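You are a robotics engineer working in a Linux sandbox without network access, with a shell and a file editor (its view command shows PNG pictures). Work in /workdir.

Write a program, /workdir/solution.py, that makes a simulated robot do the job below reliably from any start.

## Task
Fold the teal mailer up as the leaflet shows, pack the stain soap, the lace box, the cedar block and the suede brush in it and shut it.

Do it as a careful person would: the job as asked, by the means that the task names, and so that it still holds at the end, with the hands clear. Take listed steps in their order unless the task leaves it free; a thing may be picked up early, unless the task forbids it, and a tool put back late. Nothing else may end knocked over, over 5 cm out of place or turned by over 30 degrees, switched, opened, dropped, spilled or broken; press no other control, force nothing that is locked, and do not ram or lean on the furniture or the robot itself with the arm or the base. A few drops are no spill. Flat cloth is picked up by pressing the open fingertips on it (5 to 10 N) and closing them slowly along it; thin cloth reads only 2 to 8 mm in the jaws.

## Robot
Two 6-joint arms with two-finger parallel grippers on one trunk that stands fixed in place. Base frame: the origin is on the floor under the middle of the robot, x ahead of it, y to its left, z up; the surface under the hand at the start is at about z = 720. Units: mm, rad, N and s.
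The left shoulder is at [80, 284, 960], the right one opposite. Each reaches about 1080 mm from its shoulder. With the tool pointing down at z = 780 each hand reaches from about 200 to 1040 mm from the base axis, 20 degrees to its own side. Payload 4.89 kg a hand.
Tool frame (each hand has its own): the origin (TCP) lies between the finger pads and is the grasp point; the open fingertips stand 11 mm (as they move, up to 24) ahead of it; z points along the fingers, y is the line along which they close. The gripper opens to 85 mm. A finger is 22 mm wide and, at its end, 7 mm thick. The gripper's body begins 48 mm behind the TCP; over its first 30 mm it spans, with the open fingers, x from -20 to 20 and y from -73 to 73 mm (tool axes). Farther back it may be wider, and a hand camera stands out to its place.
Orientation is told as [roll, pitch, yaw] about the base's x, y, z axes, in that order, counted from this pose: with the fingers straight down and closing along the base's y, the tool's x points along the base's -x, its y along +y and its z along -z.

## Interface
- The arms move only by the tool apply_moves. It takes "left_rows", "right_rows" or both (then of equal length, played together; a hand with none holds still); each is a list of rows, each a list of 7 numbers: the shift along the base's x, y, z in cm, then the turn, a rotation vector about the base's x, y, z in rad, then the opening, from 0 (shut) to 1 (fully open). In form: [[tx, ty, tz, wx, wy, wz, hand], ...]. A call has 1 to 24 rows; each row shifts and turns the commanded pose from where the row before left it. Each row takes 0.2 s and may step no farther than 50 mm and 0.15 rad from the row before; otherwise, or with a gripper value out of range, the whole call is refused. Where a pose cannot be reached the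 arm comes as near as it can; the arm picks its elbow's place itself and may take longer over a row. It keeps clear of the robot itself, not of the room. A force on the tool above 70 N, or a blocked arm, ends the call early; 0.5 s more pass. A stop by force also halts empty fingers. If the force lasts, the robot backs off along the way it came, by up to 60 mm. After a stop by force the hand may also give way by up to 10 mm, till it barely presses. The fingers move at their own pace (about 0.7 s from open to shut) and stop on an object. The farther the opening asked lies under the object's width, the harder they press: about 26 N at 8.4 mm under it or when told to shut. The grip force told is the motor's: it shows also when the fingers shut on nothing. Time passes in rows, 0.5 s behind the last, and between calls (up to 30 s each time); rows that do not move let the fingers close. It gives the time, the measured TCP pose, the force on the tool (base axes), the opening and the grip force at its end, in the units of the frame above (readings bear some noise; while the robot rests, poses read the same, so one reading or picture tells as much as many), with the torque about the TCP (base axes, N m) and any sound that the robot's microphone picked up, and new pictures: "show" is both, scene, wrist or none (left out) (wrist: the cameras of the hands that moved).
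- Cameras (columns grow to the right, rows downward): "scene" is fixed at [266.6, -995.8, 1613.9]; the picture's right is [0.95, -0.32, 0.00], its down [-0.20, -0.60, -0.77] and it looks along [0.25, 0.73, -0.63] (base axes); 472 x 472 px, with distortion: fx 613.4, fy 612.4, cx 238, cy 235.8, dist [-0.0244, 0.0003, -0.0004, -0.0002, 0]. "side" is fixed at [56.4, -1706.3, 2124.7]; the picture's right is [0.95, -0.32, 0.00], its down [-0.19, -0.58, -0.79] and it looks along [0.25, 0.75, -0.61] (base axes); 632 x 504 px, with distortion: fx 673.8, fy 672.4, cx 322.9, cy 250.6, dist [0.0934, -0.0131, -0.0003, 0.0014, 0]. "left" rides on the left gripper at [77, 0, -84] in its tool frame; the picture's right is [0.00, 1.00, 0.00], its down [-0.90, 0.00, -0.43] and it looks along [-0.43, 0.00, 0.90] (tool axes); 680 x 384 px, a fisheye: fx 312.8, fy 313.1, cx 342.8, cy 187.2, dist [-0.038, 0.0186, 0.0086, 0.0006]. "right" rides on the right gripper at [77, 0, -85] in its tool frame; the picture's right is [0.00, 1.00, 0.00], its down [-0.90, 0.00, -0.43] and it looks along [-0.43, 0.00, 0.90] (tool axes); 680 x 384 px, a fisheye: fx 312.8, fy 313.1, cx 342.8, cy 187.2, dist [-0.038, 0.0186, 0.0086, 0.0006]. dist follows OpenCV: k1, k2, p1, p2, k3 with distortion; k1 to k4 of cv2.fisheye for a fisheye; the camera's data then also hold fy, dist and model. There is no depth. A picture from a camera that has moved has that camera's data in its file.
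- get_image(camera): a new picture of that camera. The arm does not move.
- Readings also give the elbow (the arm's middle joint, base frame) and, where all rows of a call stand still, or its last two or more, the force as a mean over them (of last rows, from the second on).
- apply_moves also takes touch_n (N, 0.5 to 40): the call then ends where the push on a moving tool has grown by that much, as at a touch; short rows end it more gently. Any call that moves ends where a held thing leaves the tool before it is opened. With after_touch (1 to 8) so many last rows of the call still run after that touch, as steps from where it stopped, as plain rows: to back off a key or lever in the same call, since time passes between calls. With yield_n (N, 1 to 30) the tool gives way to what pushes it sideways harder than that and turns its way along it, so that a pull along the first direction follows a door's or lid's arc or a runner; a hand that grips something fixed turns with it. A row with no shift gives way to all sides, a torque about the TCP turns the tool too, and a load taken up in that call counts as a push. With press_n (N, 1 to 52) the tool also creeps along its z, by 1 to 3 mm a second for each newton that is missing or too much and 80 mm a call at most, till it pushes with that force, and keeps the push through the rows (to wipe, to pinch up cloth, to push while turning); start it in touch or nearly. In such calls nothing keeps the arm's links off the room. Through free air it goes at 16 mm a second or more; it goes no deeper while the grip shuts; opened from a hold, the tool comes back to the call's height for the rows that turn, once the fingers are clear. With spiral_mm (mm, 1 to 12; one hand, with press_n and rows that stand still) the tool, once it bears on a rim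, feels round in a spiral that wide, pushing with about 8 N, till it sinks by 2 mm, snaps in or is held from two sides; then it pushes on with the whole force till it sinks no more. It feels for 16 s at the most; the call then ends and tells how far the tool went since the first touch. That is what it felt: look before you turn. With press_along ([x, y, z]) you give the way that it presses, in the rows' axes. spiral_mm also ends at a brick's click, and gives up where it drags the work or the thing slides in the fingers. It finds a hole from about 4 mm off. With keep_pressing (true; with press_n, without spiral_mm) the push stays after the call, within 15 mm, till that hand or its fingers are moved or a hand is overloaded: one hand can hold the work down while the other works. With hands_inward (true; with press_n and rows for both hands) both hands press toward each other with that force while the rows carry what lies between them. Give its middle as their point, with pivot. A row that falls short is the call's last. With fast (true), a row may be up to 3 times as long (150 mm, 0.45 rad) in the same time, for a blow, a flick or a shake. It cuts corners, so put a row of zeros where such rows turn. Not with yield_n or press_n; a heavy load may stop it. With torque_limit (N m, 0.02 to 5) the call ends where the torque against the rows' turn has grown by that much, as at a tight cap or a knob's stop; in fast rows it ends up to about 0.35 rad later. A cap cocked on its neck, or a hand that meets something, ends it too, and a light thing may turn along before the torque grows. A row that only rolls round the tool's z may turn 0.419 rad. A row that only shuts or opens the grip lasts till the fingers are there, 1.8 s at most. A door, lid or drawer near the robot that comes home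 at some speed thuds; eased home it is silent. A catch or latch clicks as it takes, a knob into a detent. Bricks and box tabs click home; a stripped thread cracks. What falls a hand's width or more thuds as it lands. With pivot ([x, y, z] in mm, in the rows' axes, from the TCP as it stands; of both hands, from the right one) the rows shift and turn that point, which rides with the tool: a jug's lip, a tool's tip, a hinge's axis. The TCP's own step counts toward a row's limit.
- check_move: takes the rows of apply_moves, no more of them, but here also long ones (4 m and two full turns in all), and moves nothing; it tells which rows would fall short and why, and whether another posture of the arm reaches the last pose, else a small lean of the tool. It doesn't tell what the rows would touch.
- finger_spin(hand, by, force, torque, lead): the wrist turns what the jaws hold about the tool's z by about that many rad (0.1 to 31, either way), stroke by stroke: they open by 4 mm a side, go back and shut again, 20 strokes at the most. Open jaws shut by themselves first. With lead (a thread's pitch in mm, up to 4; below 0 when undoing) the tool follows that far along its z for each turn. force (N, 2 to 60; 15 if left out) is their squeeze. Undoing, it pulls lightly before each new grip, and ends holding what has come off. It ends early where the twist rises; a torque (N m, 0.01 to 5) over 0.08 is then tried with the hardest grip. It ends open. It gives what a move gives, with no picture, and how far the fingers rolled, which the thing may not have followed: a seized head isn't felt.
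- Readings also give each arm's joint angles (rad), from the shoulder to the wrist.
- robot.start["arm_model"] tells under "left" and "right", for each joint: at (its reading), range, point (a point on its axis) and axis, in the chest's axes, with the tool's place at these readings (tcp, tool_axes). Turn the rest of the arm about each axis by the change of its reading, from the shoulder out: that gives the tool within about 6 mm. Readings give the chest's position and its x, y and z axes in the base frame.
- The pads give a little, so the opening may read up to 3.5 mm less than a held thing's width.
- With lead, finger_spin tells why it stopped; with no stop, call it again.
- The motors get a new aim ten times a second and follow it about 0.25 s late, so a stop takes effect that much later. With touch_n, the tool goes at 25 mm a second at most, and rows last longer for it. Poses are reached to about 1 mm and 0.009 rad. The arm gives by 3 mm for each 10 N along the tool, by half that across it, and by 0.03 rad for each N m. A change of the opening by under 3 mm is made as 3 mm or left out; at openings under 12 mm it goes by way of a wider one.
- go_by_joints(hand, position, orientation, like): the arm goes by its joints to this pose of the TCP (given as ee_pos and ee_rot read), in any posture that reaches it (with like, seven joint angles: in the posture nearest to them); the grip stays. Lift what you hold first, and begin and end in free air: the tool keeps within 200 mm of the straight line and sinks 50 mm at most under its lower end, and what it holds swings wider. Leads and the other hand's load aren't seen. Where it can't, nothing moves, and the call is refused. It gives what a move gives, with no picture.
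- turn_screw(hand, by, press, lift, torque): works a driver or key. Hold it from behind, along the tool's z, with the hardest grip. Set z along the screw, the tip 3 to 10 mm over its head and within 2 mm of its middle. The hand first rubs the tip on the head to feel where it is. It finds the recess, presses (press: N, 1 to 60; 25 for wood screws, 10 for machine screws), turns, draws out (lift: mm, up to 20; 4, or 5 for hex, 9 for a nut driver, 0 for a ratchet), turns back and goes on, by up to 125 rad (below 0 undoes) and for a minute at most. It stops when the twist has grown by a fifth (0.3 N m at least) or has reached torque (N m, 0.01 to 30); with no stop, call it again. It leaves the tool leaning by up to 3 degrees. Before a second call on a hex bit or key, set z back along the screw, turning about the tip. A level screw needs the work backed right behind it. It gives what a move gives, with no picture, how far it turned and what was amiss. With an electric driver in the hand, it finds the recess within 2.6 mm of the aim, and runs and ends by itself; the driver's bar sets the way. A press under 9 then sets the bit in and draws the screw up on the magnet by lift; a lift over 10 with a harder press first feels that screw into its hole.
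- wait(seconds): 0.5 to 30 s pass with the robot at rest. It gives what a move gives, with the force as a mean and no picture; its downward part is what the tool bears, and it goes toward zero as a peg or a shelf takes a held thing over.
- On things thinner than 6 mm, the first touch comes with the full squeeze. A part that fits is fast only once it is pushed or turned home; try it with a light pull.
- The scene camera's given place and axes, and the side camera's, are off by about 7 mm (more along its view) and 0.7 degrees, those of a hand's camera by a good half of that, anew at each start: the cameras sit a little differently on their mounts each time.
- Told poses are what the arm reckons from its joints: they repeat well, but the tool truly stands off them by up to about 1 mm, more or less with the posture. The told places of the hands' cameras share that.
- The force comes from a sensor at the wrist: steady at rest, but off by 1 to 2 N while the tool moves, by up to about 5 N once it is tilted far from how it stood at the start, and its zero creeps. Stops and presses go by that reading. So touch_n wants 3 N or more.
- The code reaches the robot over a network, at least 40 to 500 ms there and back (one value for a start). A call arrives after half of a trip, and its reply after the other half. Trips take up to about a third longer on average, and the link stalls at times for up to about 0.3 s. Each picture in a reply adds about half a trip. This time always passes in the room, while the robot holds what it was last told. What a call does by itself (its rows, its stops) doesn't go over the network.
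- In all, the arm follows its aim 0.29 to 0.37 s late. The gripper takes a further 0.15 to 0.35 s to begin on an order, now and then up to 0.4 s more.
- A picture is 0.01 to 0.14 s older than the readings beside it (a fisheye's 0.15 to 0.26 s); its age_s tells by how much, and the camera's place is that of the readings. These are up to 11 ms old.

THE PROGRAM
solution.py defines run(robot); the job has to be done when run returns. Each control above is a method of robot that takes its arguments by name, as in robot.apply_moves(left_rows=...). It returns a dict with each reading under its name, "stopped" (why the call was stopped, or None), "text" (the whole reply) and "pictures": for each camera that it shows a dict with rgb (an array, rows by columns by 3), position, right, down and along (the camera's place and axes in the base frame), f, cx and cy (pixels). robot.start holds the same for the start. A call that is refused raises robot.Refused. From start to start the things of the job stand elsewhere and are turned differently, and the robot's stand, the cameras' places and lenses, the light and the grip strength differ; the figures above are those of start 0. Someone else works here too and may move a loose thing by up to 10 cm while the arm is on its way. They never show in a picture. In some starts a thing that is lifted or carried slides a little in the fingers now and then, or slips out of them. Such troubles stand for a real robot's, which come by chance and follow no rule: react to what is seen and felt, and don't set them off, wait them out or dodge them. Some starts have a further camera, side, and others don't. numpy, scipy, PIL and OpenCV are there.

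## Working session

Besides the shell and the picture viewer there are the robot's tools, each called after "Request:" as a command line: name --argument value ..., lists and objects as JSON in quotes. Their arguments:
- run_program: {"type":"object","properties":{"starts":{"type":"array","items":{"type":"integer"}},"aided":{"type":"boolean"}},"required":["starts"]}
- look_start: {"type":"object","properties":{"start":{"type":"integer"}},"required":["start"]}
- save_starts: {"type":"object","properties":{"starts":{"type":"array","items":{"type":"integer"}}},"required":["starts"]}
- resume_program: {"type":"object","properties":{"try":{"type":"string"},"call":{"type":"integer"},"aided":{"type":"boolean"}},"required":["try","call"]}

Start 0 reads:
time: 0.0
left_ee_pos: [678.7, 377.4, 959.6]
left_ee_rot: [0.0, 0.0, 0.0]
left_contact_force: [0.0, 0.0, 0.0]
left_moment: [0.0, 0.0, 0.0]
left_finger_gap: 85.1
left_gripper_force: 0.1
left_joint angles: [-0.148, 0.351, 0.0, 1.632, 1.984, 1.571, -0.15]
left_elbow: [206.1, 435.0, 1359.0]
right_ee_pos: [639.5, -178.5, 1059.8]
right_ee_rot: [0.0, -0.002, 0.002]
right_contact_force: [0.0, 0.0, 0.0]
right_moment: [0.0, 0.0, 0.0]
right_finger_gap: 85.1
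right_gripper_force: 0.1
right_joint angles: [0.18, 0.302, 0.0, 1.433, 1.737, 1.571, 0.178]
right_elbow: [182.8, -391.0, 1366.0]
chest position: [-0.1, 0.1, 960.2]
chest axes: [[1.0, 0.0, 0.0], [0.0, 1.0, 0.0], [0.0, 0.0, 1.0]]
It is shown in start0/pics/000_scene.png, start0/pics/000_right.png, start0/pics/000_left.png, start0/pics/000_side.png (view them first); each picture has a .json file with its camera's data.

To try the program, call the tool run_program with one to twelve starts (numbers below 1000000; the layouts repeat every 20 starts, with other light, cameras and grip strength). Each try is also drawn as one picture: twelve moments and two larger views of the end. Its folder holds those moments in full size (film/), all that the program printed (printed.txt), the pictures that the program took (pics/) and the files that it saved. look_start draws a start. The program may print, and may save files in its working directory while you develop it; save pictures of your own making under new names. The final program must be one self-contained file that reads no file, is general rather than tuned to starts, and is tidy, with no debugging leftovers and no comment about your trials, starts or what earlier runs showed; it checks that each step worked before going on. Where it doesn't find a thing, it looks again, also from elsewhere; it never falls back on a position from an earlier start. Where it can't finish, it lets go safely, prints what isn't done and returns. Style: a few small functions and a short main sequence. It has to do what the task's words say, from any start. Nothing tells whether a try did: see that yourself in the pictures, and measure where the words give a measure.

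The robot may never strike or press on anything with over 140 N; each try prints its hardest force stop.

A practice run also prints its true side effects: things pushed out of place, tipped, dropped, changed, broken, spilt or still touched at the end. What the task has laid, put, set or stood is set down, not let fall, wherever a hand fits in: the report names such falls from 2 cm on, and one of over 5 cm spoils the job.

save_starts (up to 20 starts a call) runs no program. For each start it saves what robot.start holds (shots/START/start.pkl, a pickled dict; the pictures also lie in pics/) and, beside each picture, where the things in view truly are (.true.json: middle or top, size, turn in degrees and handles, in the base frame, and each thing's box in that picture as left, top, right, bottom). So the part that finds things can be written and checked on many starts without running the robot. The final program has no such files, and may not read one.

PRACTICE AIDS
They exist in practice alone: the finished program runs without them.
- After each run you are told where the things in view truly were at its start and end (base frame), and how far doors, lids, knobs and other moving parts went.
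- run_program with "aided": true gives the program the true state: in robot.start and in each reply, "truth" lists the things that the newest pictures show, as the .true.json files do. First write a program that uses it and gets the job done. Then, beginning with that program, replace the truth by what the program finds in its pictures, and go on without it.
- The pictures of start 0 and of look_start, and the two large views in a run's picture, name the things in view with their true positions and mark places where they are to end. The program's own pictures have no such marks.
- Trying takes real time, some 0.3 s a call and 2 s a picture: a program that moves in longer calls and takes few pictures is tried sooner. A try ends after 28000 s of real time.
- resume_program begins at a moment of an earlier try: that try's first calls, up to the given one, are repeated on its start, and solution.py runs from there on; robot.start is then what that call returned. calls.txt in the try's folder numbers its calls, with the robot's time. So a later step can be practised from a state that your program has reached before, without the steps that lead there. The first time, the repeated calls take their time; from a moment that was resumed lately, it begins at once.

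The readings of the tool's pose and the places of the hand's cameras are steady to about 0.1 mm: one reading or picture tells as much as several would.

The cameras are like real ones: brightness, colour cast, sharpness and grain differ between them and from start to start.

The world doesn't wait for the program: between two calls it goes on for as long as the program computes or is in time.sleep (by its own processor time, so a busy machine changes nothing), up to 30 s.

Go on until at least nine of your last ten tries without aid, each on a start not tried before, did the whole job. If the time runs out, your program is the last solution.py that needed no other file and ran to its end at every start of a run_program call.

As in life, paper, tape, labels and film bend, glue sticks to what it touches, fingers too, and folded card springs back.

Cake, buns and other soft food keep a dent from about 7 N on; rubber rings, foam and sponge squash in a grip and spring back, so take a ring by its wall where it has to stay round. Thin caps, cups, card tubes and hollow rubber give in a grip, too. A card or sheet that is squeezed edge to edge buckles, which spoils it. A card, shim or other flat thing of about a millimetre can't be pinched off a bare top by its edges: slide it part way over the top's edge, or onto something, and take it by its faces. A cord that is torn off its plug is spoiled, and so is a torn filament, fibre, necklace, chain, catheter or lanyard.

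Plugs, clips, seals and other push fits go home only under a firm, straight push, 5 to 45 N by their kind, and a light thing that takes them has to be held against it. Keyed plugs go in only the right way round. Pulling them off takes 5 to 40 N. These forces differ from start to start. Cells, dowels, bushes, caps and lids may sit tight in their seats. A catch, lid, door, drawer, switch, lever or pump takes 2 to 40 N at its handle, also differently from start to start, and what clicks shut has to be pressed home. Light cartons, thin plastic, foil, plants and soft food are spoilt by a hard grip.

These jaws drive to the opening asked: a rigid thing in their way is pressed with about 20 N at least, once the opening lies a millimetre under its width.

```bash
cd /workdir; ls -laR . | head -50; cat start0/pics/*.json; nproc; free -g
```

```text
.:
total 16
drwxr-xr-x  4 agent agent 4096 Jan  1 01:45 .
drwxr-xr-x 22 root  root  4096 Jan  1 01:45 ..
drwxr-xr-x  2 agent agent 4096 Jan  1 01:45 pics
drwxr-xr-x  3 agent agent 4096 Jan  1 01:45 start0

./pics:
total 8
drwxr-xr-x 2 agent agent 4096 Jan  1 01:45 .
drwxr-xr-x 4 agent agent 4096 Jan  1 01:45 ..

./start0:
total 12
drwxr-xr-x 3 agent agent 4096 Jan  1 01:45 .
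drwxr-xr-x 4 agent agent 4096 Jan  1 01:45 ..
drwxr-xr-x 2 agent agent 4096 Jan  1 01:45 pics

./start0/pics:
total 1484
drwxr-xr-x 2 agent agent   4096 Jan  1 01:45 .
drwxr-xr-x 3 agent agent   4096 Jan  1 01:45 ..
-rw-r--r-- 1 agent agent    268 Jan  1  1970 000_left.json
-rw-r--r-- 1 agent agent 301900 Jan  1  1970 000_left.png
-rw-r--r-- 1 agent agent    269 Jan  1  1970 000_right.json
-rw-r--r-- 1 agent agent 398185 Jan  1  1970 000_right.png
-rw-r--r-- 1 agent agent    277 Jan  1  1970 000_scene.json
-rw-r--r-- 1 agent agent 342026 Jan  1  1970 000_scene.png
-rw-r--r-- 1 agent agent    276 Jan  1  1970 000_side.json
-rw-r--r-- 1 agent agent 442927 Jan  1  1970 000_side.png
{"position": [602.5, 377.2, 1044.8], "right": [0.0004, 1.0, -0.0007], "down": [0.903, -0.0001, 0.4295], "along": [0.4295, -0.0009, -0.903], "f": 312.8, "cx": 342.8, "cy": 187.2, "fy": 313.1, "dist": [-0.038, 0.0186, 0.0086, 0.0006], "model": "fisheye", "age_s": 0.164}{"position": [562.2, -179.8, 1144.7], "right": [-0.0014, 1.0, 0.0002], "down": [0.9024, 0.0012, 0.4309], "along": [0.4309, 0.0007, -0.9024], "f": 312.8, "cx": 342.8, "cy": 187.2, "fy": 313.1, "dist": [-0.038, 0.0186, 0.0086, 0.0006], "model": "fisheye", "age_s": 0.242}{"position": [266.6, -995.8, 1613.9], "right": [0.9465, -0.3227, 0.0], "down": [-0.2047, -0.6003, -0.7731], "along": [0.2495, 0.7317, -0.6343], "f": 613.4, "cx": 238.0, "cy": 235.8, "fy": 612.4, "dist": [-0.0244, 0.0003, -0.0004, -0.0002, 0], "model": "radial", "age_s": 0.072}{"position": [56.4, -1706.3, 2124.7], "right": [0.9487, -0.3163, 0.0], "down": [-0.1934, -0.5801, -0.7913], "along": [0.2503, 0.7506, -0.6115], "f": 673.8, "cx": 322.9, "cy": 250.6, "fy": 672.4, "dist": [0.0934, -0.0131, -0.0003, 0.0014, 0], "model": "radial", "age_s": 0.096}2
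               total        used        free      shared  buff/cache   available
Mem:               3           0           3           0           0           3
Swap:              0           0           0
```

View /workdir/start0/pics/000_scene.png

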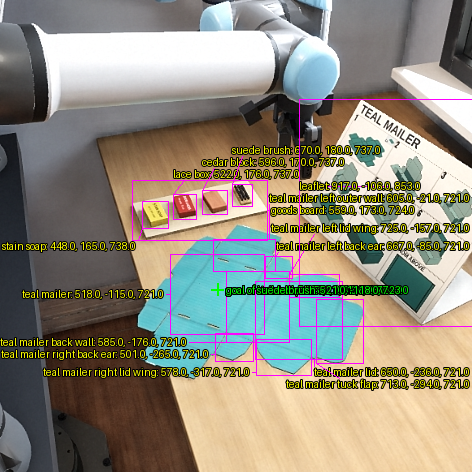

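View /workdir/start0/pics/000_right.png

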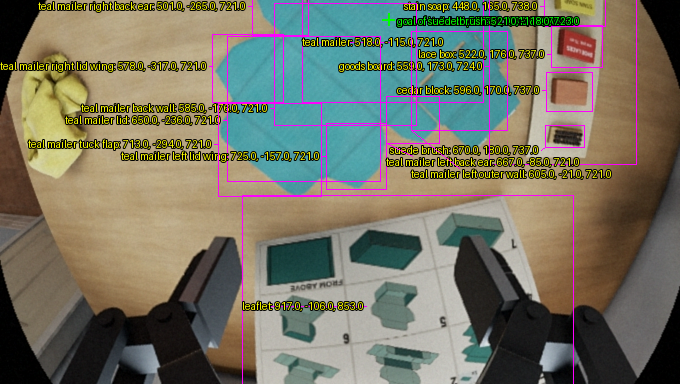

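View /workdir/start0/pics/000_left.png

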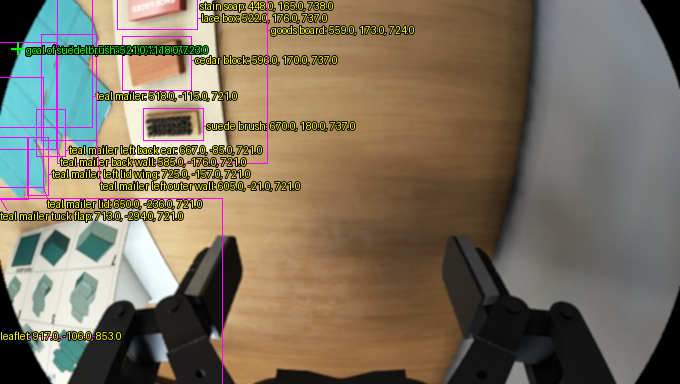

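View /workdir/start0/pics/000_side.png

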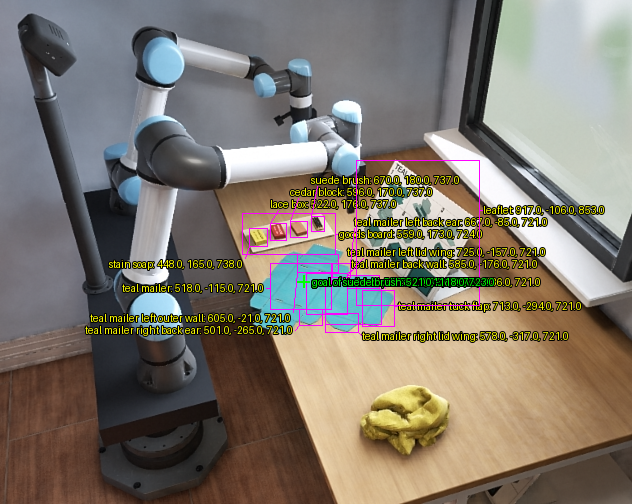

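Request:
save_starts --starts '[0,1,2,3,4,5,6,7,8,9,10,11,12,13,14,15,16,17,18,19]'

```text
shots/0: start.pkl, pics/000_scene.true.json, pics/000_right.true.json, pics/000_left.true.json, pics/000_side.true.json
shots/1: start.pkl, pics/000_scene.true.json, pics/000_right.true.json, pics/000_left.true.json, pics/000_side.true.json
shots/2: start.pkl, pics/000_scene.true.json, pics/000_right.true.json, pics/000_left.true.json, pics/000_side.true.json
shots/3: start.pkl, pics/000_scene.true.json, pics/000_right.true.json, pics/000_left.true.json, pics/000_side.true.json
shots/4: start.pkl, pics/000_scene.true.json, pics/000_right.true.json, pics/000_left.true.json, pics/000_side.true.json
shots/5: start.pkl, pics/000_scene.true.json, pics/000_right.true.json, pics/000_left.true.json, pics/000_side.true.json
shots/6: start.pkl, pics/000_scene.true.json, pics/000_right.true.json, pics/000_left.true.json, pics/000_side.true.json
shots/7: start.pkl, pics/000_scene.true.json, pics/000_right.true.json, pics/000_left.true.json, pics/000_side.true.json
shots/8: start.pkl, pics/000_scene.true.json, pics/000_right.true.json, pics/000_left.true.json, pics/000_side.true.json
shots/9: start.pkl, pics/000_scene.true.json, pics/000_right.true.json, pics/000_left.true.json, pics/000_side.true.json
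shots/10: start.pkl, pics/000_scene.true.json, pics/000_right.true.json, pics/000_left.true.json, pics/000_side.true.json
shots/11: start.pkl, pics/000_scene.true.json, pics/000_right.true.json, pics/000_left.true.json, pics/000_side.true.json
shots/12: start.pkl, pics/000_scene.true.json, pics/000_right.true.json, pics/000_left.true.json, pics/000_side.true.json
shots/13: start.pkl, pics/000_scene.true.json, pics/000_right.true.json, pics/000_left.true.json, pics/000_side.true.json
shots/14: start.pkl, pics/000_scene.true.json, pics/000_right.true.json, pics/000_left.true.json, pics/000_side.true.json
shots/15: start.pkl, pics/000_scene.true.json, pics/000_right.true.json, pics/000_left.true.json, pics/000_side.true.json
shots/16: start.pkl, pics/000_scene.true.json, pics/000_right.true.json, pics/000_left.true.json, pics/000_side.true.json
shots/17: start.pkl, pics/000_scene.true.json, pics/000_right.true.json, pics/000_left.true.json, pics/000_side.true.json
shots/18: start.pkl, pics/000_scene.true.json, pics/000_right.true.json, pics/000_left.true.json, pics/000_side.true.json
shots/19: start.pkl, pics/000_scene.true.json, pics/000_right.true.json, pics/000_left.true.json, pics/000_side.true.json
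```

```bash
cd /workdir; ls shots/0 shots/0/pics; cat shots/0/pics/000_scene.true.json; echo; python3 -c "
import pickle
d=pickle.load(open('shots/0/start.pkl','rb'))
for k,v in d.items():
    if k=='pictures':
        for c,p in v.items(): print(c,{a:(b if a!='rgb' else b.shape) for a,b in p.items()})
    else: print(k,v)
"
```

```text
shots/0:
pics
start.pkl

shots/0/pics:
000_left.json
000_left.png
000_left.true.json
000_right.json
000_right.png
000_right.true.json
000_scene.json
000_scene.png
000_scene.true.json
000_side.json
000_side.png
000_side.true.json
{"time_s": 0.0, "things": [{"name": "teal mailer", "centre": [518.0, -115.0, 721.0], "size": [196.0, 123.0, 3.0], "yaw": -133.0, "tilt": 0, "foot_top_z": [720.0, 723.0], "box": [170, 254, 264, 334]}, {"name": "stain soap", "centre": [448.0, 165.0, 738.0], "size": [72.0, 42.0, 18.0], "yaw": -85.0, "tilt": 0, "foot_top_z": [729.0, 747.0], "box": [142, 201, 168, 228]}, {"name": "teal mailer inside", "top": [521.0, -118.0, 723.0], "size": [152.0, 96.0], "yaw": -133.0}, {"name": "lace box", "centre": [522.0, 176.0, 737.0], "size": [70.0, 40.0, 17.0], "yaw": -91.0, "tilt": 0, "foot_top_z": [729.0, 746.0], "box": [173, 194, 196, 219]}, {"name": "cedar block", "centre": [596.0, 170.0, 737.0], "size": [70.0, 40.0, 17.0], "yaw": -85.0, "tilt": 0, "foot_top_z": [729.0, 746.0], "box": [202, 190, 227, 214]}, {"name": "suede brush", "centre": [670.0, 180.0, 737.0], "size": [75.0, 30.0, 17.0], "yaw": -91.0, "tilt": 0, "foot_top_z": [729.0, 746.0], "box": [232, 184, 252, 206]}, {"name": "goods board", "centre": [559.0, 173.0, 724.0], "size": [140.0, 300.0, 9.0], "yaw": -88.0, "tilt": 0, "foot_top_z": [720.0, 729.0], "box": [132, 180, 267, 240]}, {"name": "teal mailer back wall", "centre": [585.0, -176.0, 721.0], "moves": "turns",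 "axis": [-0.68, -0.74, 0.0], "pivot": [564.0, -157.0, 721.0], "now": -0.0, "shut_open": [90.0, 0.0], "box": [226, 271, 289, 342]}, {"name": "teal mailer lid", "centre": [650.0, -236.0, 721.0], "moves": "turns", "axis": [-0.68, -0.74, 0.0], "pivot": [606.0, -196.0, 721.0], "now": 0.0, "shut_open": [90.0, 0.0], "box": [255, 281, 342, 359]}, {"name": "teal mailer left lid wing", "centre": [725.0, -157.0, 721.0], "handles": [[748.0, -152.0, 721.0]], "moves": "turns", "axis": [0.74, -0.68, 0.0], "pivot": [708.0, -171.0, 721.0], "now": 0.0, "shut_open": [90.0, 0.0], "box": [289, 274, 339, 297]}, {"name": "teal mailer left back ear", "centre": [667.0, -85.0, 721.0], "handles": [[679.0, -66.0, 721.0]], "moves": "turns", "axis": [0.74, -0.68, 0.0], "pivot": [650.0, -107.0, 721.0], "now": 0.0, "shut_open": [90.0, 0.0], "box": [265, 256, 292, 278]}, {"name": "teal mailer tuck flap", "centre": [713.0, -294.0, 721.0], "handles": [[726.0, -306.0, 721.0]], "moves": "turns", "axis": [-0.68, -0.74, 0.0], "pivot": [694.0, -277.0, 721.0], "now": -0.0, "shut_open": [90.0, 0.0], "box": [316, 299, 363, 363]}, {"name": "teal mailer right lid wing", "centre": [578.0, -317.0, 721.0], "handles": [[575.0, -341.0, 721.0]], "moves": "turns", "axis": [-0.74, 0.68, 0.0], "pivot": [590.0, -299.0, 721.0], "now": 0.0, "shut_open": [90.0, 0.0], "box": [256, 339, 311, 375]}, {"name": "teal mailer left outer wall", "centre": [605.0, -21.0, 721.0], "moves": "turns", "axis": [0.74, -0.68, 0.0], "pivot": [585.0, -43.0, 721.0], "now": 0.0, "shut_open": [90.0, 0.0], "box": [213, 239, 275, 271]}, {"name": "teal mailer right back ear", "centre": [501.0, -265.0, 721.0], "handles": [[483.0, -279.0, 721.0]], "moves": "turns", "axis": [-0.74, 0.68, 0.0], "pivot": [521.0, -247.0, 721.0], "now": 0.0, "shut_open": [90.0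, 0.0], "box": [215, 333, 253, 361]}, {"name": "leaflet", "centre": [917.0, -106.0, 853.0], "size": [420.0, 193.0, 265.0], "yaw": -78.0, "tilt": 0, "foot_top_z": [720.0, 985.0], "box": [299, 99, 478, 326]}]}
stopped None
text time: 0.0
left_ee_pos: [678.7, 377.4, 959.6]
left_ee_rot: [0.0, 0.0, 0.0]
left_contact_force: [0.0, 0.0, 0.0]
left_moment: [0.0, 0.0, 0.0]
left_finger_gap: 85.1
left_gripper_force: 0.1
left_joint angles: [-0.148, 0.351, 0.0, 1.632, 1.984, 1.571, -0.15]
left_elbow: [206.1, 435.0, 1359.0]
right_ee_pos: [639.5, -178.5, 1059.8]
right_ee_rot: [0.0, -0.002, 0.002]
right_contact_force: [0.0, 0.0, 0.0]
right_moment: [0.0, 0.0, 0.0]
right_finger_gap: 85.1
right_gripper_force: 0.1
right_joint angles: [0.18, 0.302, 0.0, 1.433, 1.737, 1.571, 0.178]
right_elbow: [182.8, -391.0, 1366.0]
chest position: [-0.1, 0.1, 960.2]
chest axes: [[1.0, 0.0, 0.0], [0.0, 1.0, 0.0], [0.0, 0.0, 1.0]]
time 0.0
left_ee_pos [678.7, 377.4, 959.6]
left_ee_rot [0.0, 0.0, 0.0]
left_contact_force [0.0, 0.0, 0.0]
left_moment [0.0, 0.0, 0.0]
left_finger_gap 85.1
left_gripper_force 0.1
left_joint angles [-0.148, 0.351, 0.0, 1.632, 1.984, 1.571, -0.15]
left_elbow [206.1, 435.0, 1359.0]
right_ee_pos [639.5, -178.5, 1059.8]
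right_ee_rot [0.0, -0.002, 0.002]
right_contact_force [0.0, 0.0, 0.0]
right_moment [0.0, 0.0, 0.0]
right_finger_gap 85.1
right_gripper_force 0.1
right_joint angles [0.18, 0.302, 0.0, 1.433, 1.737, 1.571, 0.178]
right_elbow [182.8, -391.0, 1366.0]
chest position [-0.1, 0.1, 960.2]
chest axes [[1.0, 0.0, 0.0], [0.0, 1.0, 0.0], [0.0, 0.0, 1.0]]
scene {'position': array([ 266.6, -995.8, 1613.9]), 'right': array([ 0.9465, -0.3227,  0.    ]), 'down': array([-0.2047, -0.6003, -0.7731]), 'along': array([ 0.2495,  0.7317, -0.6343]), 'f': 613.4, 'cx': 238.0, 'cy': 235.8, 'fy': 612.4, 'dist': array([-0.0244,  0.0003, -0.0004, -0.0002,  0.    ]), 'model': 'radial', 'age_s': 0.072, 'rgb': (472, 472, 3)}
right {'position': array([ 562.2, -179.8, 1144.7]), 'right': array([-1.4e-03,  1.0e+00,  2.0e-04]), 'down': array([0.9024, 0.0012, 0.4309]), 'along': array([ 4.309e-01,  7.000e-04, -9.024e-01]), 'f': 312.8, 'cx': 342.8, 'cy': 187.2, 'fy': 313.1, 'dist': array([-0.038 ,  0.0186,  0.0086,  0.0006]), 'model': 'fisheye', 'age_s': 0.242, 'rgb': (384, 680, 3)}
left {'position': array([ 602.5,  377.2, 1044.8]), 'right': array([ 4.e-04,  1.e+00, -7.e-04]), 'down': array([ 9.030e-01, -1.000e-04,  4.295e-01]), 'along': array([ 4.295e-01, -9.000e-04, -9.030e-01]), 'f': 312.8, 'cx': 342.8, 'cy': 187.2, 'fy': 313.1, 'dist': array([-0.038 ,  0.0186,  0.0086,  0.0006]), 'model': 'fisheye', 'age_s': 0.164, 'rgb': (384, 680, 3)}
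side {'position': array([   56.4, -1706.3,  2124.7]), 'right': array([ 0.9487, -0.3163,  0.    ]), 'down': array([-0.1934, -0.5801, -0.7913]), 'along': array([ 0.2503,  0.7506, -0.6115]), 'f': 673.8, 'cx': 322.9, 'cy': 250.6, 'fy': 672.4, 'dist': array([ 0.0934, -0.0131, -0.0003,  0.0014,  0.    ]), 'model': 'radial', 'age_s': 0.096, 'rgb': (504, 632, 3)}
arm_model {'left': {'at': [-0.14923, 0.35151, 0.0, 1.63223, 1.98392, 1.5708, -0.14992], 'range': [[-2.96706, 2.96706], [-1.65806, 1.95477], [0.0, 0.0], [0.03491, 2.86234], [-1.15192, 4.76475], [-2.96706, 2.96706], [-3.05433, 3.05433]], 'point': [[60.0, 420.0, 0.0], [80.5, 283.5, 0.0], [80.5, 283.5, 0.0], [205.7, 434.8, 399.0], [560.8, 488.2, 241.7], [579.7, 362.6, 241.7], [678.6, 377.4, 141.7]], 'axis': [[0.0, 0.0, -1.0], [-0.1486, 0.9889, 0.0], [0.0, 0.0, 0.0], [-0.1486, 0.9889, 0.0], [0.1486, -0.9889, 0.0], [0.9889, 0.1486, 0.0001], [-0.0001, 0.0, 1.0]], 'slides': [False, False, False, False, False, False, False], 'tcp': [678.6, 377.4, -0.3], 'tool_axes': [[-1.0, 0.0008, -0.0001], [0.0008, 1.0, 0.0], [0.0001, 0.0, -1.0]]}, 'right': {'at': [0.17942, 0.30194, 0.0, 1.43361, 1.73695, 1.57027, 0.17802], 'range': [[-2.96706, 2.96706], [-1.65806, 1.95477], [0.0, 0.0], [0.03491, 2.86234], [-1.15192, 4.76475], [-2.96706, 2.96706], [-3.05433, 3.05433]], 'point': [[60.0, -420.0, 0.0], [35.4, -284.2, 0.0], [35.4, -284.2, 0.0], [183.1, -390.6, 405.8], [563.6, -321.5, 341.5], [540.9, -196.6, 341.5], [639.4, -178.6, 241.7]], 'axis': [[0.0, 0.0, 1.0], [-0.1785, 0.9839, 0.0], [0.0, 0.0, 0.0], [-0.1785, 0.9839, 0.0], [0.1785, -0.9839, 0.0], [-0.9839, -0.1785, -0.0015], [0.0014, 0.0009, -1.0]], 'slides': [False, False, False, False, False, False, False], 'tcp': [639.6, -178.5, 99.6], 'tool_axes': [[-1.0, -0.0014, -0.0014], [-0.0014, 1.0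, 0.0009], [0.0014, 0.0009, -1.0]]}}
```

```bash
cd /workdir; mkdir -p tools out; cat > tools/overview.py <<'E'
import json,glob,pickle,numpy as np
from PIL import Image
for s in range(20):
    d=pickle.load(open(f'shots/{s}/start.pkl','rb'))
    T={}
    for f in glob.glob(f'shots/{s}/pics/*.true.json'):
        for t in json.load(open(f))['things']: T[t['name']]=t
    print('==',s,list(d['pictures']),'L',d['left_ee_pos'],d['left_ee_rot'],'R',d['right_ee_pos'],d['right_ee_rot'],'scene',d['pictures']['scene']['position'])
    for n,t in T.items():
        if 'size' in t: print('   ',n,t.get('centre',t.get('top')),t['size'],t['yaw'],t.get('foot_top_z'))
for cam,nc in (('scene',4),('right',3),('left',3)):
    ims=[Image.fromarray(pickle.load(open(f'shots/{s}/start.pkl','rb'))['pictures'][cam]['rgb']) for s in range(20)]
    w=max(i.width for i in ims);h=max(i.height for i in ims)
    for part in range(2):
        sub=ims[part*12:(part+1)*12]
        M=Image.new('RGB',(w*nc,h*((len(sub)+nc-1)//nc)))
        for i,im in enumerate(sub): M.paste(im,(w*(i%nc),h*(i//nc)))
        M.save(f'out/all_{cam}_{part}.png')
E
python3 tools/overview.py
```

```text
== 0 ['scene', 'right', 'left', 'side'] L [678.7, 377.4, 959.6] [0.0, 0.0, 0.0] R [639.5, -178.5, 1059.8] [0.0, -0.002, 0.002] scene [ 266.6 -995.8 1613.9]
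    teal mailer [518.0, -115.0, 721.0] [196.0, 123.0, 3.0] -133.0 [720.0, 723.0]
    stain soap [448.0, 165.0, 738.0] [72.0, 42.0, 18.0] -85.0 [729.0, 747.0]
    teal mailer inside [521.0, -118.0, 723.0] [152.0, 96.0] -133.0 None
    lace box [522.0, 176.0, 737.0] [70.0, 40.0, 17.0] -91.0 [729.0, 746.0]
    cedar block [596.0, 170.0, 737.0] [70.0, 40.0, 17.0] -85.0 [729.0, 746.0]
    suede brush [670.0, 180.0, 737.0] [75.0, 30.0, 17.0] -91.0 [729.0, 746.0]
    goods board [559.0, 173.0, 724.0] [140.0, 300.0, 9.0] -88.0 [720.0, 729.0]
    leaflet [917.0, -106.0, 853.0] [420.0, 193.0, 265.0] -78.0 [720.0, 985.0]
== 1 ['scene', 'right', 'left', 'side'] L [477.0, 443.5, 1039.9] [0.0, 0.001, -0.002] R [633.1, -90.9, 993.8] [0.0, 0.0, 0.0] scene [ 974.1  355.8 1586. ]
    teal mailer [377.0, -123.0, 721.0] [196.0, 123.0, 3.0] -70.0 [720.0, 723.0]
    stain soap [516.0, 216.0, 738.0] [72.0, 42.0, 18.0] 37.0 [729.0, 747.0]
    teal mailer inside [381.0, -122.0, 723.0] [152.0, 96.0] -70.0 None
    lace box [468.0, 272.0, 737.0] [70.0, 40.0, 17.0] 31.0 [729.0, 746.0]
    cedar block [432.0, 338.0, 737.0] [70.0, 40.0, 17.0] 37.0 [729.0, 746.0]
    suede brush [384.0, 394.0, 737.0] [75.0, 30.0, 17.0] 31.0 [729.0, 746.0]
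    leaflet [809.0, -153.0, 853.0] [420.0, 193.0, 265.0] -92.0 [720.0, 985.0]
    goods board [450.0, 305.0, 724.0] [140.0, 300.0, 9.0] 34.0 [720.0, 729.0]
== 2 ['scene', 'right', 'left', 'side'] L [665.1, 422.2, 1026.8] [0.0, 0.0, 0.0] R [699.3, -145.6, 955.4] [0.0, 0.0, 0.002] scene [ -418.1 -1079.2  1973. ]
    teal mailer [335.0, -191.0, 721.0] [196.0, 123.0, 3.0] -124.0 [720.0, 723.0]
    stain soap [435.0, 159.0, 738.0] [72.0, 42.0, 18.0] 39.0 [729.0, 747.0]
    teal mailer inside [338.0, -193.0, 723.0] [152.0, 96.0] -124.0 None
    lace box [385.0, 214.0, 737.0] [70.0, 40.0, 17.0] 33.0 [729.0, 746.0]
    cedar block [347.0, 279.0, 737.0] [70.0, 40.0, 17.0] 39.0 [729.0, 746.0]
    suede brush [298.0, 334.0, 737.0] [75.0, 30.0, 17.0] 33.0 [729.0, 746.0]
    leaflet [758.0, -92.0, 853.0] [420.0, 193.0, 265.0] -103.0 [720.0, 985.0]
== 3 ['scene', 'right', 'left', 'side'] L [412.6, 504.1, 1010.0] [0.0, 0.0, 0.002] R [560.1, 29.2, 1042.8] [0.0, -0.002, 0.002] scene [ 640.2 -589.9 1461.6]
    teal mailer [408.0, -33.0, 721.0] [196.0, 123.0, 3.0] -117.0 [720.0, 723.0]
    stain soap [382.0, 301.0, 738.0] [72.0, 42.0, 18.0] -2.0 [729.0, 747.0]
    teal mailer inside [411.0, -35.0, 723.0] [152.0, 96.0] -117.0 None
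    lace box [381.0, 375.0, 737.0] [70.0, 40.0, 17.0] -8.0 [729.0, 746.0]
    cedar block [396.0, 448.0, 737.0] [70.0, 40.0, 17.0] -2.0 [729.0, 746.0]
    suede brush [395.0, 522.0, 737.0] [75.0, 30.0, 17.0] -8.0 [729.0, 746.0]
    goods board [388.0, 412.0, 724.0] [140.0, 300.0, 9.0] -5.0 [720.0, 729.0]
    leaflet [793.0, -45.0, 853.0] [420.0, 193.0, 265.0] -91.0 [720.0, 985.0]
== 4 ['scene', 'right', 'left', 'side'] L [566.3, 448.2, 993.7] [-0.002, 0.0, 0.002] R [553.4, -88.6, 973.9] [0.0, 0.0, 0.004] scene [1127.9  258.8 1433.2]
    teal mailer [430.0, -71.0, 721.0] [196.0, 123.0, 3.0] -84.0 [720.0, 723.0]
    stain soap [700.0, 313.0, 738.0] [72.0, 42.0, 18.0] 115.0 [729.0, 747.0]
    teal mailer inside [434.0, -71.0, 723.0] [152.0, 96.0] -84.0 None
    lace box [635.0, 278.0, 737.0] [70.0, 40.0, 17.0] 109.0 [729.0, 746.0]
    cedar block [563.0, 258.0, 737.0] [70.0, 40.0, 17.0] 115.0 [729.0, 746.0]
    suede brush [498.0, 222.0, 737.0] [75.0, 30.0, 17.0] 109.0 [729.0, 746.0]
== 5 ['scene', 'right', 'left', 'side'] L [461.6, 374.2, 1011.7] [0.0, 0.0, 0.0] R [549.7, -110.0, 1026.1] [0.0, 0.0, 0.0] scene [  92.2 -558.  1386.8]
    teal mailer [391.0, -86.0, 721.0] [196.0, 123.0, 3.0] -97.0 [720.0, 723.0]
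    stain soap [704.0, 389.0, 738.0] [72.0, 42.0, 18.0] 135.0 [729.0, 747.0]
    teal mailer inside [395.0, -86.0, 723.0] [152.0, 96.0] -97.0 None
    lace box [655.0, 334.0, 737.0] [70.0, 40.0, 17.0] 129.0 [729.0, 746.0]
    cedar block [594.0, 290.0, 737.0] [70.0, 40.0, 17.0] 135.0 [729.0, 746.0]
    suede brush [545.0, 235.0, 737.0] [75.0, 30.0, 17.0] 129.0 [729.0, 746.0]
    goods board [624.0, 312.0, 724.0] [140.0, 300.0, 9.0] 132.0 [720.0, 729.0]
== 6 ['scene', 'right', 'left', 'side'] L [550.5, 333.9, 963.2] [-0.004, 0.002, -0.002] R [542.1, -142.6, 977.8] [0.0, 0.002, 0.0] scene [ 715.5 -687.2 1405. ]
    teal mailer [641.0, -176.0, 721.0] [196.0, 123.0, 3.0] -93.0 [720.0, 723.0]
    stain soap [678.0, 164.0, 738.0] [72.0, 42.0, 18.0] 19.0 [729.0, 747.0]
    teal mailer inside [645.0, -176.0, 723.0] [152.0, 96.0] -93.0 None
    lace box [649.0, 233.0, 737.0] [70.0, 40.0, 17.0] 13.0 [729.0, 746.0]
    cedar block [636.0, 306.0, 737.0] [70.0, 40.0, 17.0] 19.0 [729.0, 746.0]
    suede brush [608.0, 375.0, 737.0] [75.0, 30.0, 17.0] 13.0 [729.0, 746.0]
    goods board [643.0, 269.0, 724.0] [140.0, 300.0, 9.0] 16.0 [720.0, 729.0]
== 7 ['scene', 'right', 'left', 'side'] L [552.2, 565.5, 991.5] [0.0, 0.0, 0.0] R [560.7, -0.2, 1018.1] [0.0, -0.002, 0.0] scene [ 560.4 -553.3 1459.5]
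    teal mailer [464.0, 8.0, 721.0] [196.0, 123.0, 3.0] -87.0 [720.0, 723.0]
    stain soap [722.0, 366.0, 738.0] [72.0, 42.0, 18.0] 76.0 [729.0, 747.0]
    teal mailer inside [468.0, 9.0, 723.0] [152.0, 96.0] -87.0 None
    lace box [649.0, 380.0, 737.0] [70.0, 40.0, 17.0] 70.0 [729.0, 746.0]
    cedar block [580.0, 409.0, 737.0] [70.0, 40.0, 17.0] 76.0 [729.0, 746.0]
    suede brush [507.0, 423.0, 737.0] [75.0, 30.0, 17.0] 70.0 [729.0, 746.0]
    goods board [614.0, 395.0, 724.0] [140.0, 300.0, 9.0] 73.0 [720.0, 729.0]
== 8 ['scene', 'right', 'left', 'side'] L [491.9, 421.3, 989.1] [0.001, 0.0, 0.002] R [601.7, -113.0, 992.4] [0.0, 0.0, 0.002] scene [1068.5  447.8 1522.1]
    teal mailer [457.0, -100.0, 721.0] [196.0, 123.0, 3.0] -94.0 [720.0, 723.0]
    stain soap [612.0, 290.0, 738.0] [72.0, 42.0, 18.0] 107.0 [729.0, 747.0]
    teal mailer inside [461.0, -100.0, 723.0] [152.0, 96.0] -94.0 None
    lace box [542.0, 265.0, 737.0] [70.0, 40.0, 17.0] 101.0 [729.0, 746.0]
    cedar block [468.0, 255.0, 737.0] [70.0, 40.0, 17.0] 107.0 [729.0, 746.0]
    suede brush [398.0, 230.0, 737.0] [75.0, 30.0, 17.0] 101.0 [729.0, 746.0]
    goods board [505.0, 260.0, 724.0] [140.0, 300.0, 9.0] 104.0 [720.0, 729.0]
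    leaflet [877.0, -135.0, 853.0] [420.0, 193.0, 265.0] -82.0 [720.0, 985.0]
== 9 ['scene', 'right', 'left', 'side'] L [643.6, 394.2, 955.2] [0.0, 0.002, 0.002] R [603.2, -127.4, 954.3] [0.0, 0.0, 0.002] scene [ 967.7  358.2 1458.8]
    teal mailer [348.0, -114.0, 721.0] [196.0, 123.0, 3.0] -76.0 [720.0, 723.0]
    stain soap [332.0, 294.0, 738.0] [72.0, 42.0, 18.0] -105.0 [729.0, 747.0]
    teal mailer inside [351.0, -113.0, 723.0] [152.0, 96.0] -76.0 None
    lace box [405.0, 279.0, 737.0] [70.0, 40.0, 17.0] -111.0 [729.0, 746.0]
    cedar block [472.0, 248.0, 737.0] [70.0, 40.0, 17.0] -105.0 [729.0, 746.0]
    suede brush [545.0, 232.0, 737.0] [75.0, 30.0, 17.0] -111.0 [729.0, 746.0]
    leaflet [757.0, -21.0, 853.0] [420.0, 193.0, 265.0] -82.0 [720.0, 985.0]
    goods board [438.0, 263.0, 724.0] [140.0, 300.0, 9.0] -108.0 [720.0, 729.0]
== 10 ['scene', 'right', 'left', 'side'] L [441.3, 494.1, 992.8] [0.0, 0.0, 0.0] R [559.9, -32.4, 1000.1] [-0.002, -0.002, -0.002] scene [1002.3 -224.7 1562.3]
    teal mailer [391.0, -76.0, 721.0] [196.0, 123.0, 3.0] -119.0 [720.0, 723.0]
    stain soap [406.0, 249.0, 738.0] [72.0, 42.0, 18.0] 22.0 [729.0, 747.0]
    teal mailer inside [395.0, -78.0, 723.0] [152.0, 96.0] -119.0 None
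    lace box [375.0, 317.0, 737.0] [70.0, 40.0, 17.0] 16.0 [729.0, 746.0]
    cedar block [359.0, 390.0, 737.0] [70.0, 40.0, 17.0] 22.0 [729.0, 746.0]
    suede brush [328.0, 457.0, 737.0] [75.0, 30.0, 17.0] 16.0 [729.0, 746.0]
    leaflet [789.0, -69.0, 853.0] [420.0, 193.0, 265.0] -88.0 [720.0, 985.0]
    goods board [367.0, 353.0, 724.0] [140.0, 300.0, 9.0] 19.0 [720.0, 729.0]
== 11 ['scene', 'right', 'left', 'side'] L [497.8, 560.4, 957.3] [0.0, 0.0, 0.0] R [559.3, -37.9, 1034.5] [0.0, -0.002, 0.0] scene [ 323.3 -657.8 1387.2]
    teal mailer [416.0, -31.0, 721.0] [196.0, 123.0, 3.0] -115.0 [720.0, 723.0]
    stain soap [594.0, 328.0, 738.0] [72.0, 42.0, 18.0] 77.0 [729.0, 747.0]
    teal mailer inside [420.0, -33.0, 723.0] [152.0, 96.0] -115.0 None
    lace box [521.0, 341.0, 737.0] [70.0, 40.0, 17.0] 71.0 [729.0, 746.0]
    cedar block [452.0, 369.0, 737.0] [70.0, 40.0, 17.0] 77.0 [729.0, 746.0]
    suede brush [379.0, 382.0, 737.0] [75.0, 30.0, 17.0] 71.0 [729.0, 746.0]
    goods board [487.0, 355.0, 724.0] [140.0, 300.0, 9.0] 74.0 [720.0, 729.0]
    leaflet [800.0, -12.0, 853.0] [420.0, 193.0, 265.0] -85.0 [720.0, 985.0]
== 12 ['scene', 'right', 'left', 'side'] L [420.4, 426.5, 1048.5] [0.0, 0.0, 0.0] R [560.6, -9.9, 1020.1] [0.0, -0.002, -0.002] scene [ 229.1 -562.5 1506. ]
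    teal mailer [397.0, -54.0, 721.0] [196.0, 123.0, 3.0] -118.0 [720.0, 723.0]
    stain soap [408.0, 275.0, 738.0] [72.0, 42.0, 18.0] -77.0 [729.0, 747.0]
    teal mailer inside [401.0, -56.0, 723.0] [152.0, 96.0] -118.0 None
    lace box [479.0, 297.0, 737.0] [70.0, 40.0, 17.0] -83.0 [729.0, 746.0]
    cedar block [553.0, 302.0, 737.0] [70.0, 40.0, 17.0] -77.0 [729.0, 746.0]
    suede brush [624.0, 323.0, 737.0] [75.0, 30.0, 17.0] -83.0 [729.0, 746.0]
    leaflet [806.0, -69.0, 853.0] [420.0, 193.0, 265.0] -88.0 [720.0, 985.0]
    goods board [516.0, 299.0, 724.0] [140.0, 300.0, 9.0] -80.0 [720.0, 729.0]
== 13 ['scene', 'right', 'left', 'side'] L [617.4, 379.5, 1025.0] [0.0, 0.0, 0.0] R [711.0, -198.1, 960.5] [-0.002, 0.002, 0.0] scene [ 147.1 -983.6 1514.2]
    teal mailer [578.0, -114.0, 721.0] [196.0, 123.0, 3.0] -118.0 [720.0, 723.0]
    stain soap [527.0, 296.0, 738.0] [72.0, 42.0, 18.0] -85.0 [729.0, 747.0]
    teal mailer inside [582.0, -116.0, 723.0] [152.0, 96.0] -118.0 None
    lace box [601.0, 307.0, 737.0] [70.0, 40.0, 17.0] -91.0 [729.0, 746.0]
    cedar block [675.0, 302.0, 737.0] [70.0, 40.0, 17.0] -85.0 [729.0, 746.0]
    suede brush [749.0, 313.0, 737.0] [75.0, 30.0, 17.0] -91.0 [729.0, 746.0]
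    leaflet [958.0, -92.0, 853.0] [420.0, 193.0, 265.0] -88.0 [720.0, 985.0]
    goods board [638.0, 305.0, 724.0] [140.0, 300.0, 9.0] -88.0 [720.0, 729.0]
== 14 ['scene', 'right', 'left', 'side'] L [396.2, 395.7, 956.2] [0.0, 0.001, 0.0] R [643.9, -61.7, 970.4] [0.0, 0.0, 0.0] scene [ 194.  -589.9 1345.1]
    teal mailer [484.0, 30.0, 721.0] [196.0, 123.0, 3.0] -177.0 [720.0, 723.0]
    stain soap [469.0, 281.0, 738.0] [72.0, 42.0, 18.0] -68.0 [729.0, 747.0]
    teal mailer inside [484.0, 26.0, 723.0] [152.0, 96.0] -177.0 None
    lace box [537.0, 313.0, 737.0] [70.0, 40.0, 17.0] -74.0 [729.0, 746.0]
    cedar block [609.0, 329.0, 737.0] [70.0, 40.0, 17.0] -68.0 [729.0, 746.0]
    suede brush [677.0, 361.0, 737.0] [75.0, 30.0, 17.0] -74.0 [729.0, 746.0]
    leaflet [852.0, -68.0, 853.0] [420.0, 193.0, 265.0] -89.0 [720.0, 985.0]
    goods board [573.0, 321.0, 724.0] [140.0, 300.0, 9.0] -71.0 [720.0, 729.0]
== 15 ['scene', 'right', 'left', 'side'] L [638.9, 403.9, 1036.0] [0.0, -0.001, -0.002] R [538.3, -156.0, 1058.3] [0.0, 0.0, 0.0] scene [ 308.  -707.4 1470.9]
    teal mailer [406.0, -113.0, 721.0] [196.0, 123.0, 3.0] 147.0 [720.0, 723.0]
    stain soap [584.0, 260.0, 738.0] [72.0, 42.0, 18.0] 122.0 [729.0, 747.0]
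    teal mailer inside [403.0, -117.0, 723.0] [152.0, 96.0] 147.0 None
    lace box [523.0, 217.0, 737.0] [70.0, 40.0, 17.0] 116.0 [729.0, 746.0]
    cedar block [454.0, 188.0, 737.0] [70.0, 40.0, 17.0] 122.0 [729.0, 746.0]
    suede brush [394.0, 145.0, 737.0] [75.0, 30.0, 17.0] 116.0 [729.0, 746.0]
    leaflet [804.0, -110.0, 853.0] [420.0, 193.0, 265.0] -89.0 [720.0, 985.0]
    goods board [489.0, 203.0, 724.0] [140.0, 300.0, 9.0] 119.0 [720.0, 729.0]
== 16 ['scene', 'right', 'left', 'side'] L [612.4, 451.4, 1029.5] [0.0, 0.0, 0.0] R [641.0, -85.7, 1005.1] [0.0, 0.0, 0.0] scene [ 131.8 -173.6 1503.7]
    teal mailer [565.0, 46.0, 721.0] [196.0, 123.0, 3.0] -81.0 [720.0, 723.0]
    stain soap [596.0, 380.0, 738.0] [72.0, 42.0, 18.0] -105.0 [729.0, 747.0]
    teal mailer inside [569.0, 46.0, 723.0] [152.0, 96.0] -81.0 None
    lace box [669.0, 364.0, 737.0] [70.0, 40.0, 17.0] -111.0 [729.0, 746.0]
    cedar block [737.0, 334.0, 737.0] [70.0, 40.0, 17.0] -105.0 [729.0, 746.0]
    suede brush [810.0, 318.0, 737.0] [75.0, 30.0, 17.0] -111.0 [729.0, 746.0]
    goods board [703.0, 349.0, 724.0] [140.0, 300.0, 9.0] -108.0 [720.0, 729.0]
== 17 ['scene', 'right', 'left', 'side'] L [561.5, 415.1, 1045.9] [-0.001, 0.0, 0.0] R [584.7, -127.3, 995.9] [0.0, 0.0, 0.0] scene [ 128.8  427.4 1623. ]
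    teal mailer [501.0, -99.0, 721.0] [196.0, 123.0, 3.0] -118.0 [720.0, 723.0]
    stain soap [447.0, 331.0, 738.0] [72.0, 42.0, 18.0] -100.0 [729.0, 747.0]
    teal mailer inside [504.0, -101.0, 723.0] [152.0, 96.0] -118.0 None
    lace box [521.0, 322.0, 737.0] [70.0, 40.0, 17.0] -106.0 [729.0, 746.0]
    cedar block [592.0, 298.0, 737.0] [70.0, 40.0, 17.0] -100.0 [729.0, 746.0]
    suede brush [666.0, 290.0, 737.0] [75.0, 30.0, 17.0] -106.0 [729.0, 746.0]
== 18 ['scene', 'right', 'left', 'side'] L [533.1, 429.5, 1034.5] [0.0, 0.0, 0.0] R [560.4, -16.9, 1033.2] [0.0, 0.0, 0.0] scene [1036.2 -566.6 1805. ]
    teal mailer [341.0, -113.0, 721.0] [196.0, 123.0, 3.0] -116.0 [720.0, 723.0]
    stain soap [384.0, 308.0, 738.0] [72.0, 42.0, 18.0] -60.0 [729.0, 747.0]
    teal mailer inside [345.0, -115.0, 723.0] [152.0, 96.0] -116.0 None
    lace box [446.0, 349.0, 737.0] [70.0, 40.0, 17.0] -66.0 [729.0, 746.0]
    cedar block [516.0, 376.0, 737.0] [70.0, 40.0, 17.0] -60.0 [729.0, 746.0]
    suede brush [578.0, 416.0, 737.0] [75.0, 30.0, 17.0] -66.0 [729.0, 746.0]
    goods board [481.0, 362.0, 724.0] [140.0, 300.0, 9.0] -63.0 [720.0, 729.0]
    leaflet [789.0, -66.0, 853.0] [420.0, 193.0, 265.0] -90.0 [720.0, 985.0]
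== 19 ['scene', 'right', 'left', 'side'] L [534.2, 322.5, 1028.6] [-0.002, 0.0, 0.002] R [548.6, -115.4, 1000.0] [0.0, 0.0, 0.0] scene [1069.2 -376.3 1481.8]
    teal mailer [438.0, -106.0, 721.0] [196.0, 123.0, 3.0] -129.0 [720.0, 723.0]
    stain soap [539.0, 186.0, 738.0] [72.0, 42.0, 18.0] -15.0 [729.0, 747.0]
    teal mailer inside [441.0, -108.0, 723.0] [152.0, 96.0] -129.0 None
    lace box [554.0, 259.0, 737.0] [70.0, 40.0, 17.0] -21.0 [729.0, 746.0]
    cedar block [584.0, 327.0, 737.0] [70.0, 40.0, 17.0] -15.0 [729.0, 746.0]
    suede brush [599.0, 400.0, 737.0] [75.0, 30.0, 17.0] -21.0 [729.0, 746.0]
    goods board [569.0, 293.0, 724.0] [140.0, 300.0, 9.0] -18.0 [720.0, 729.0]
```

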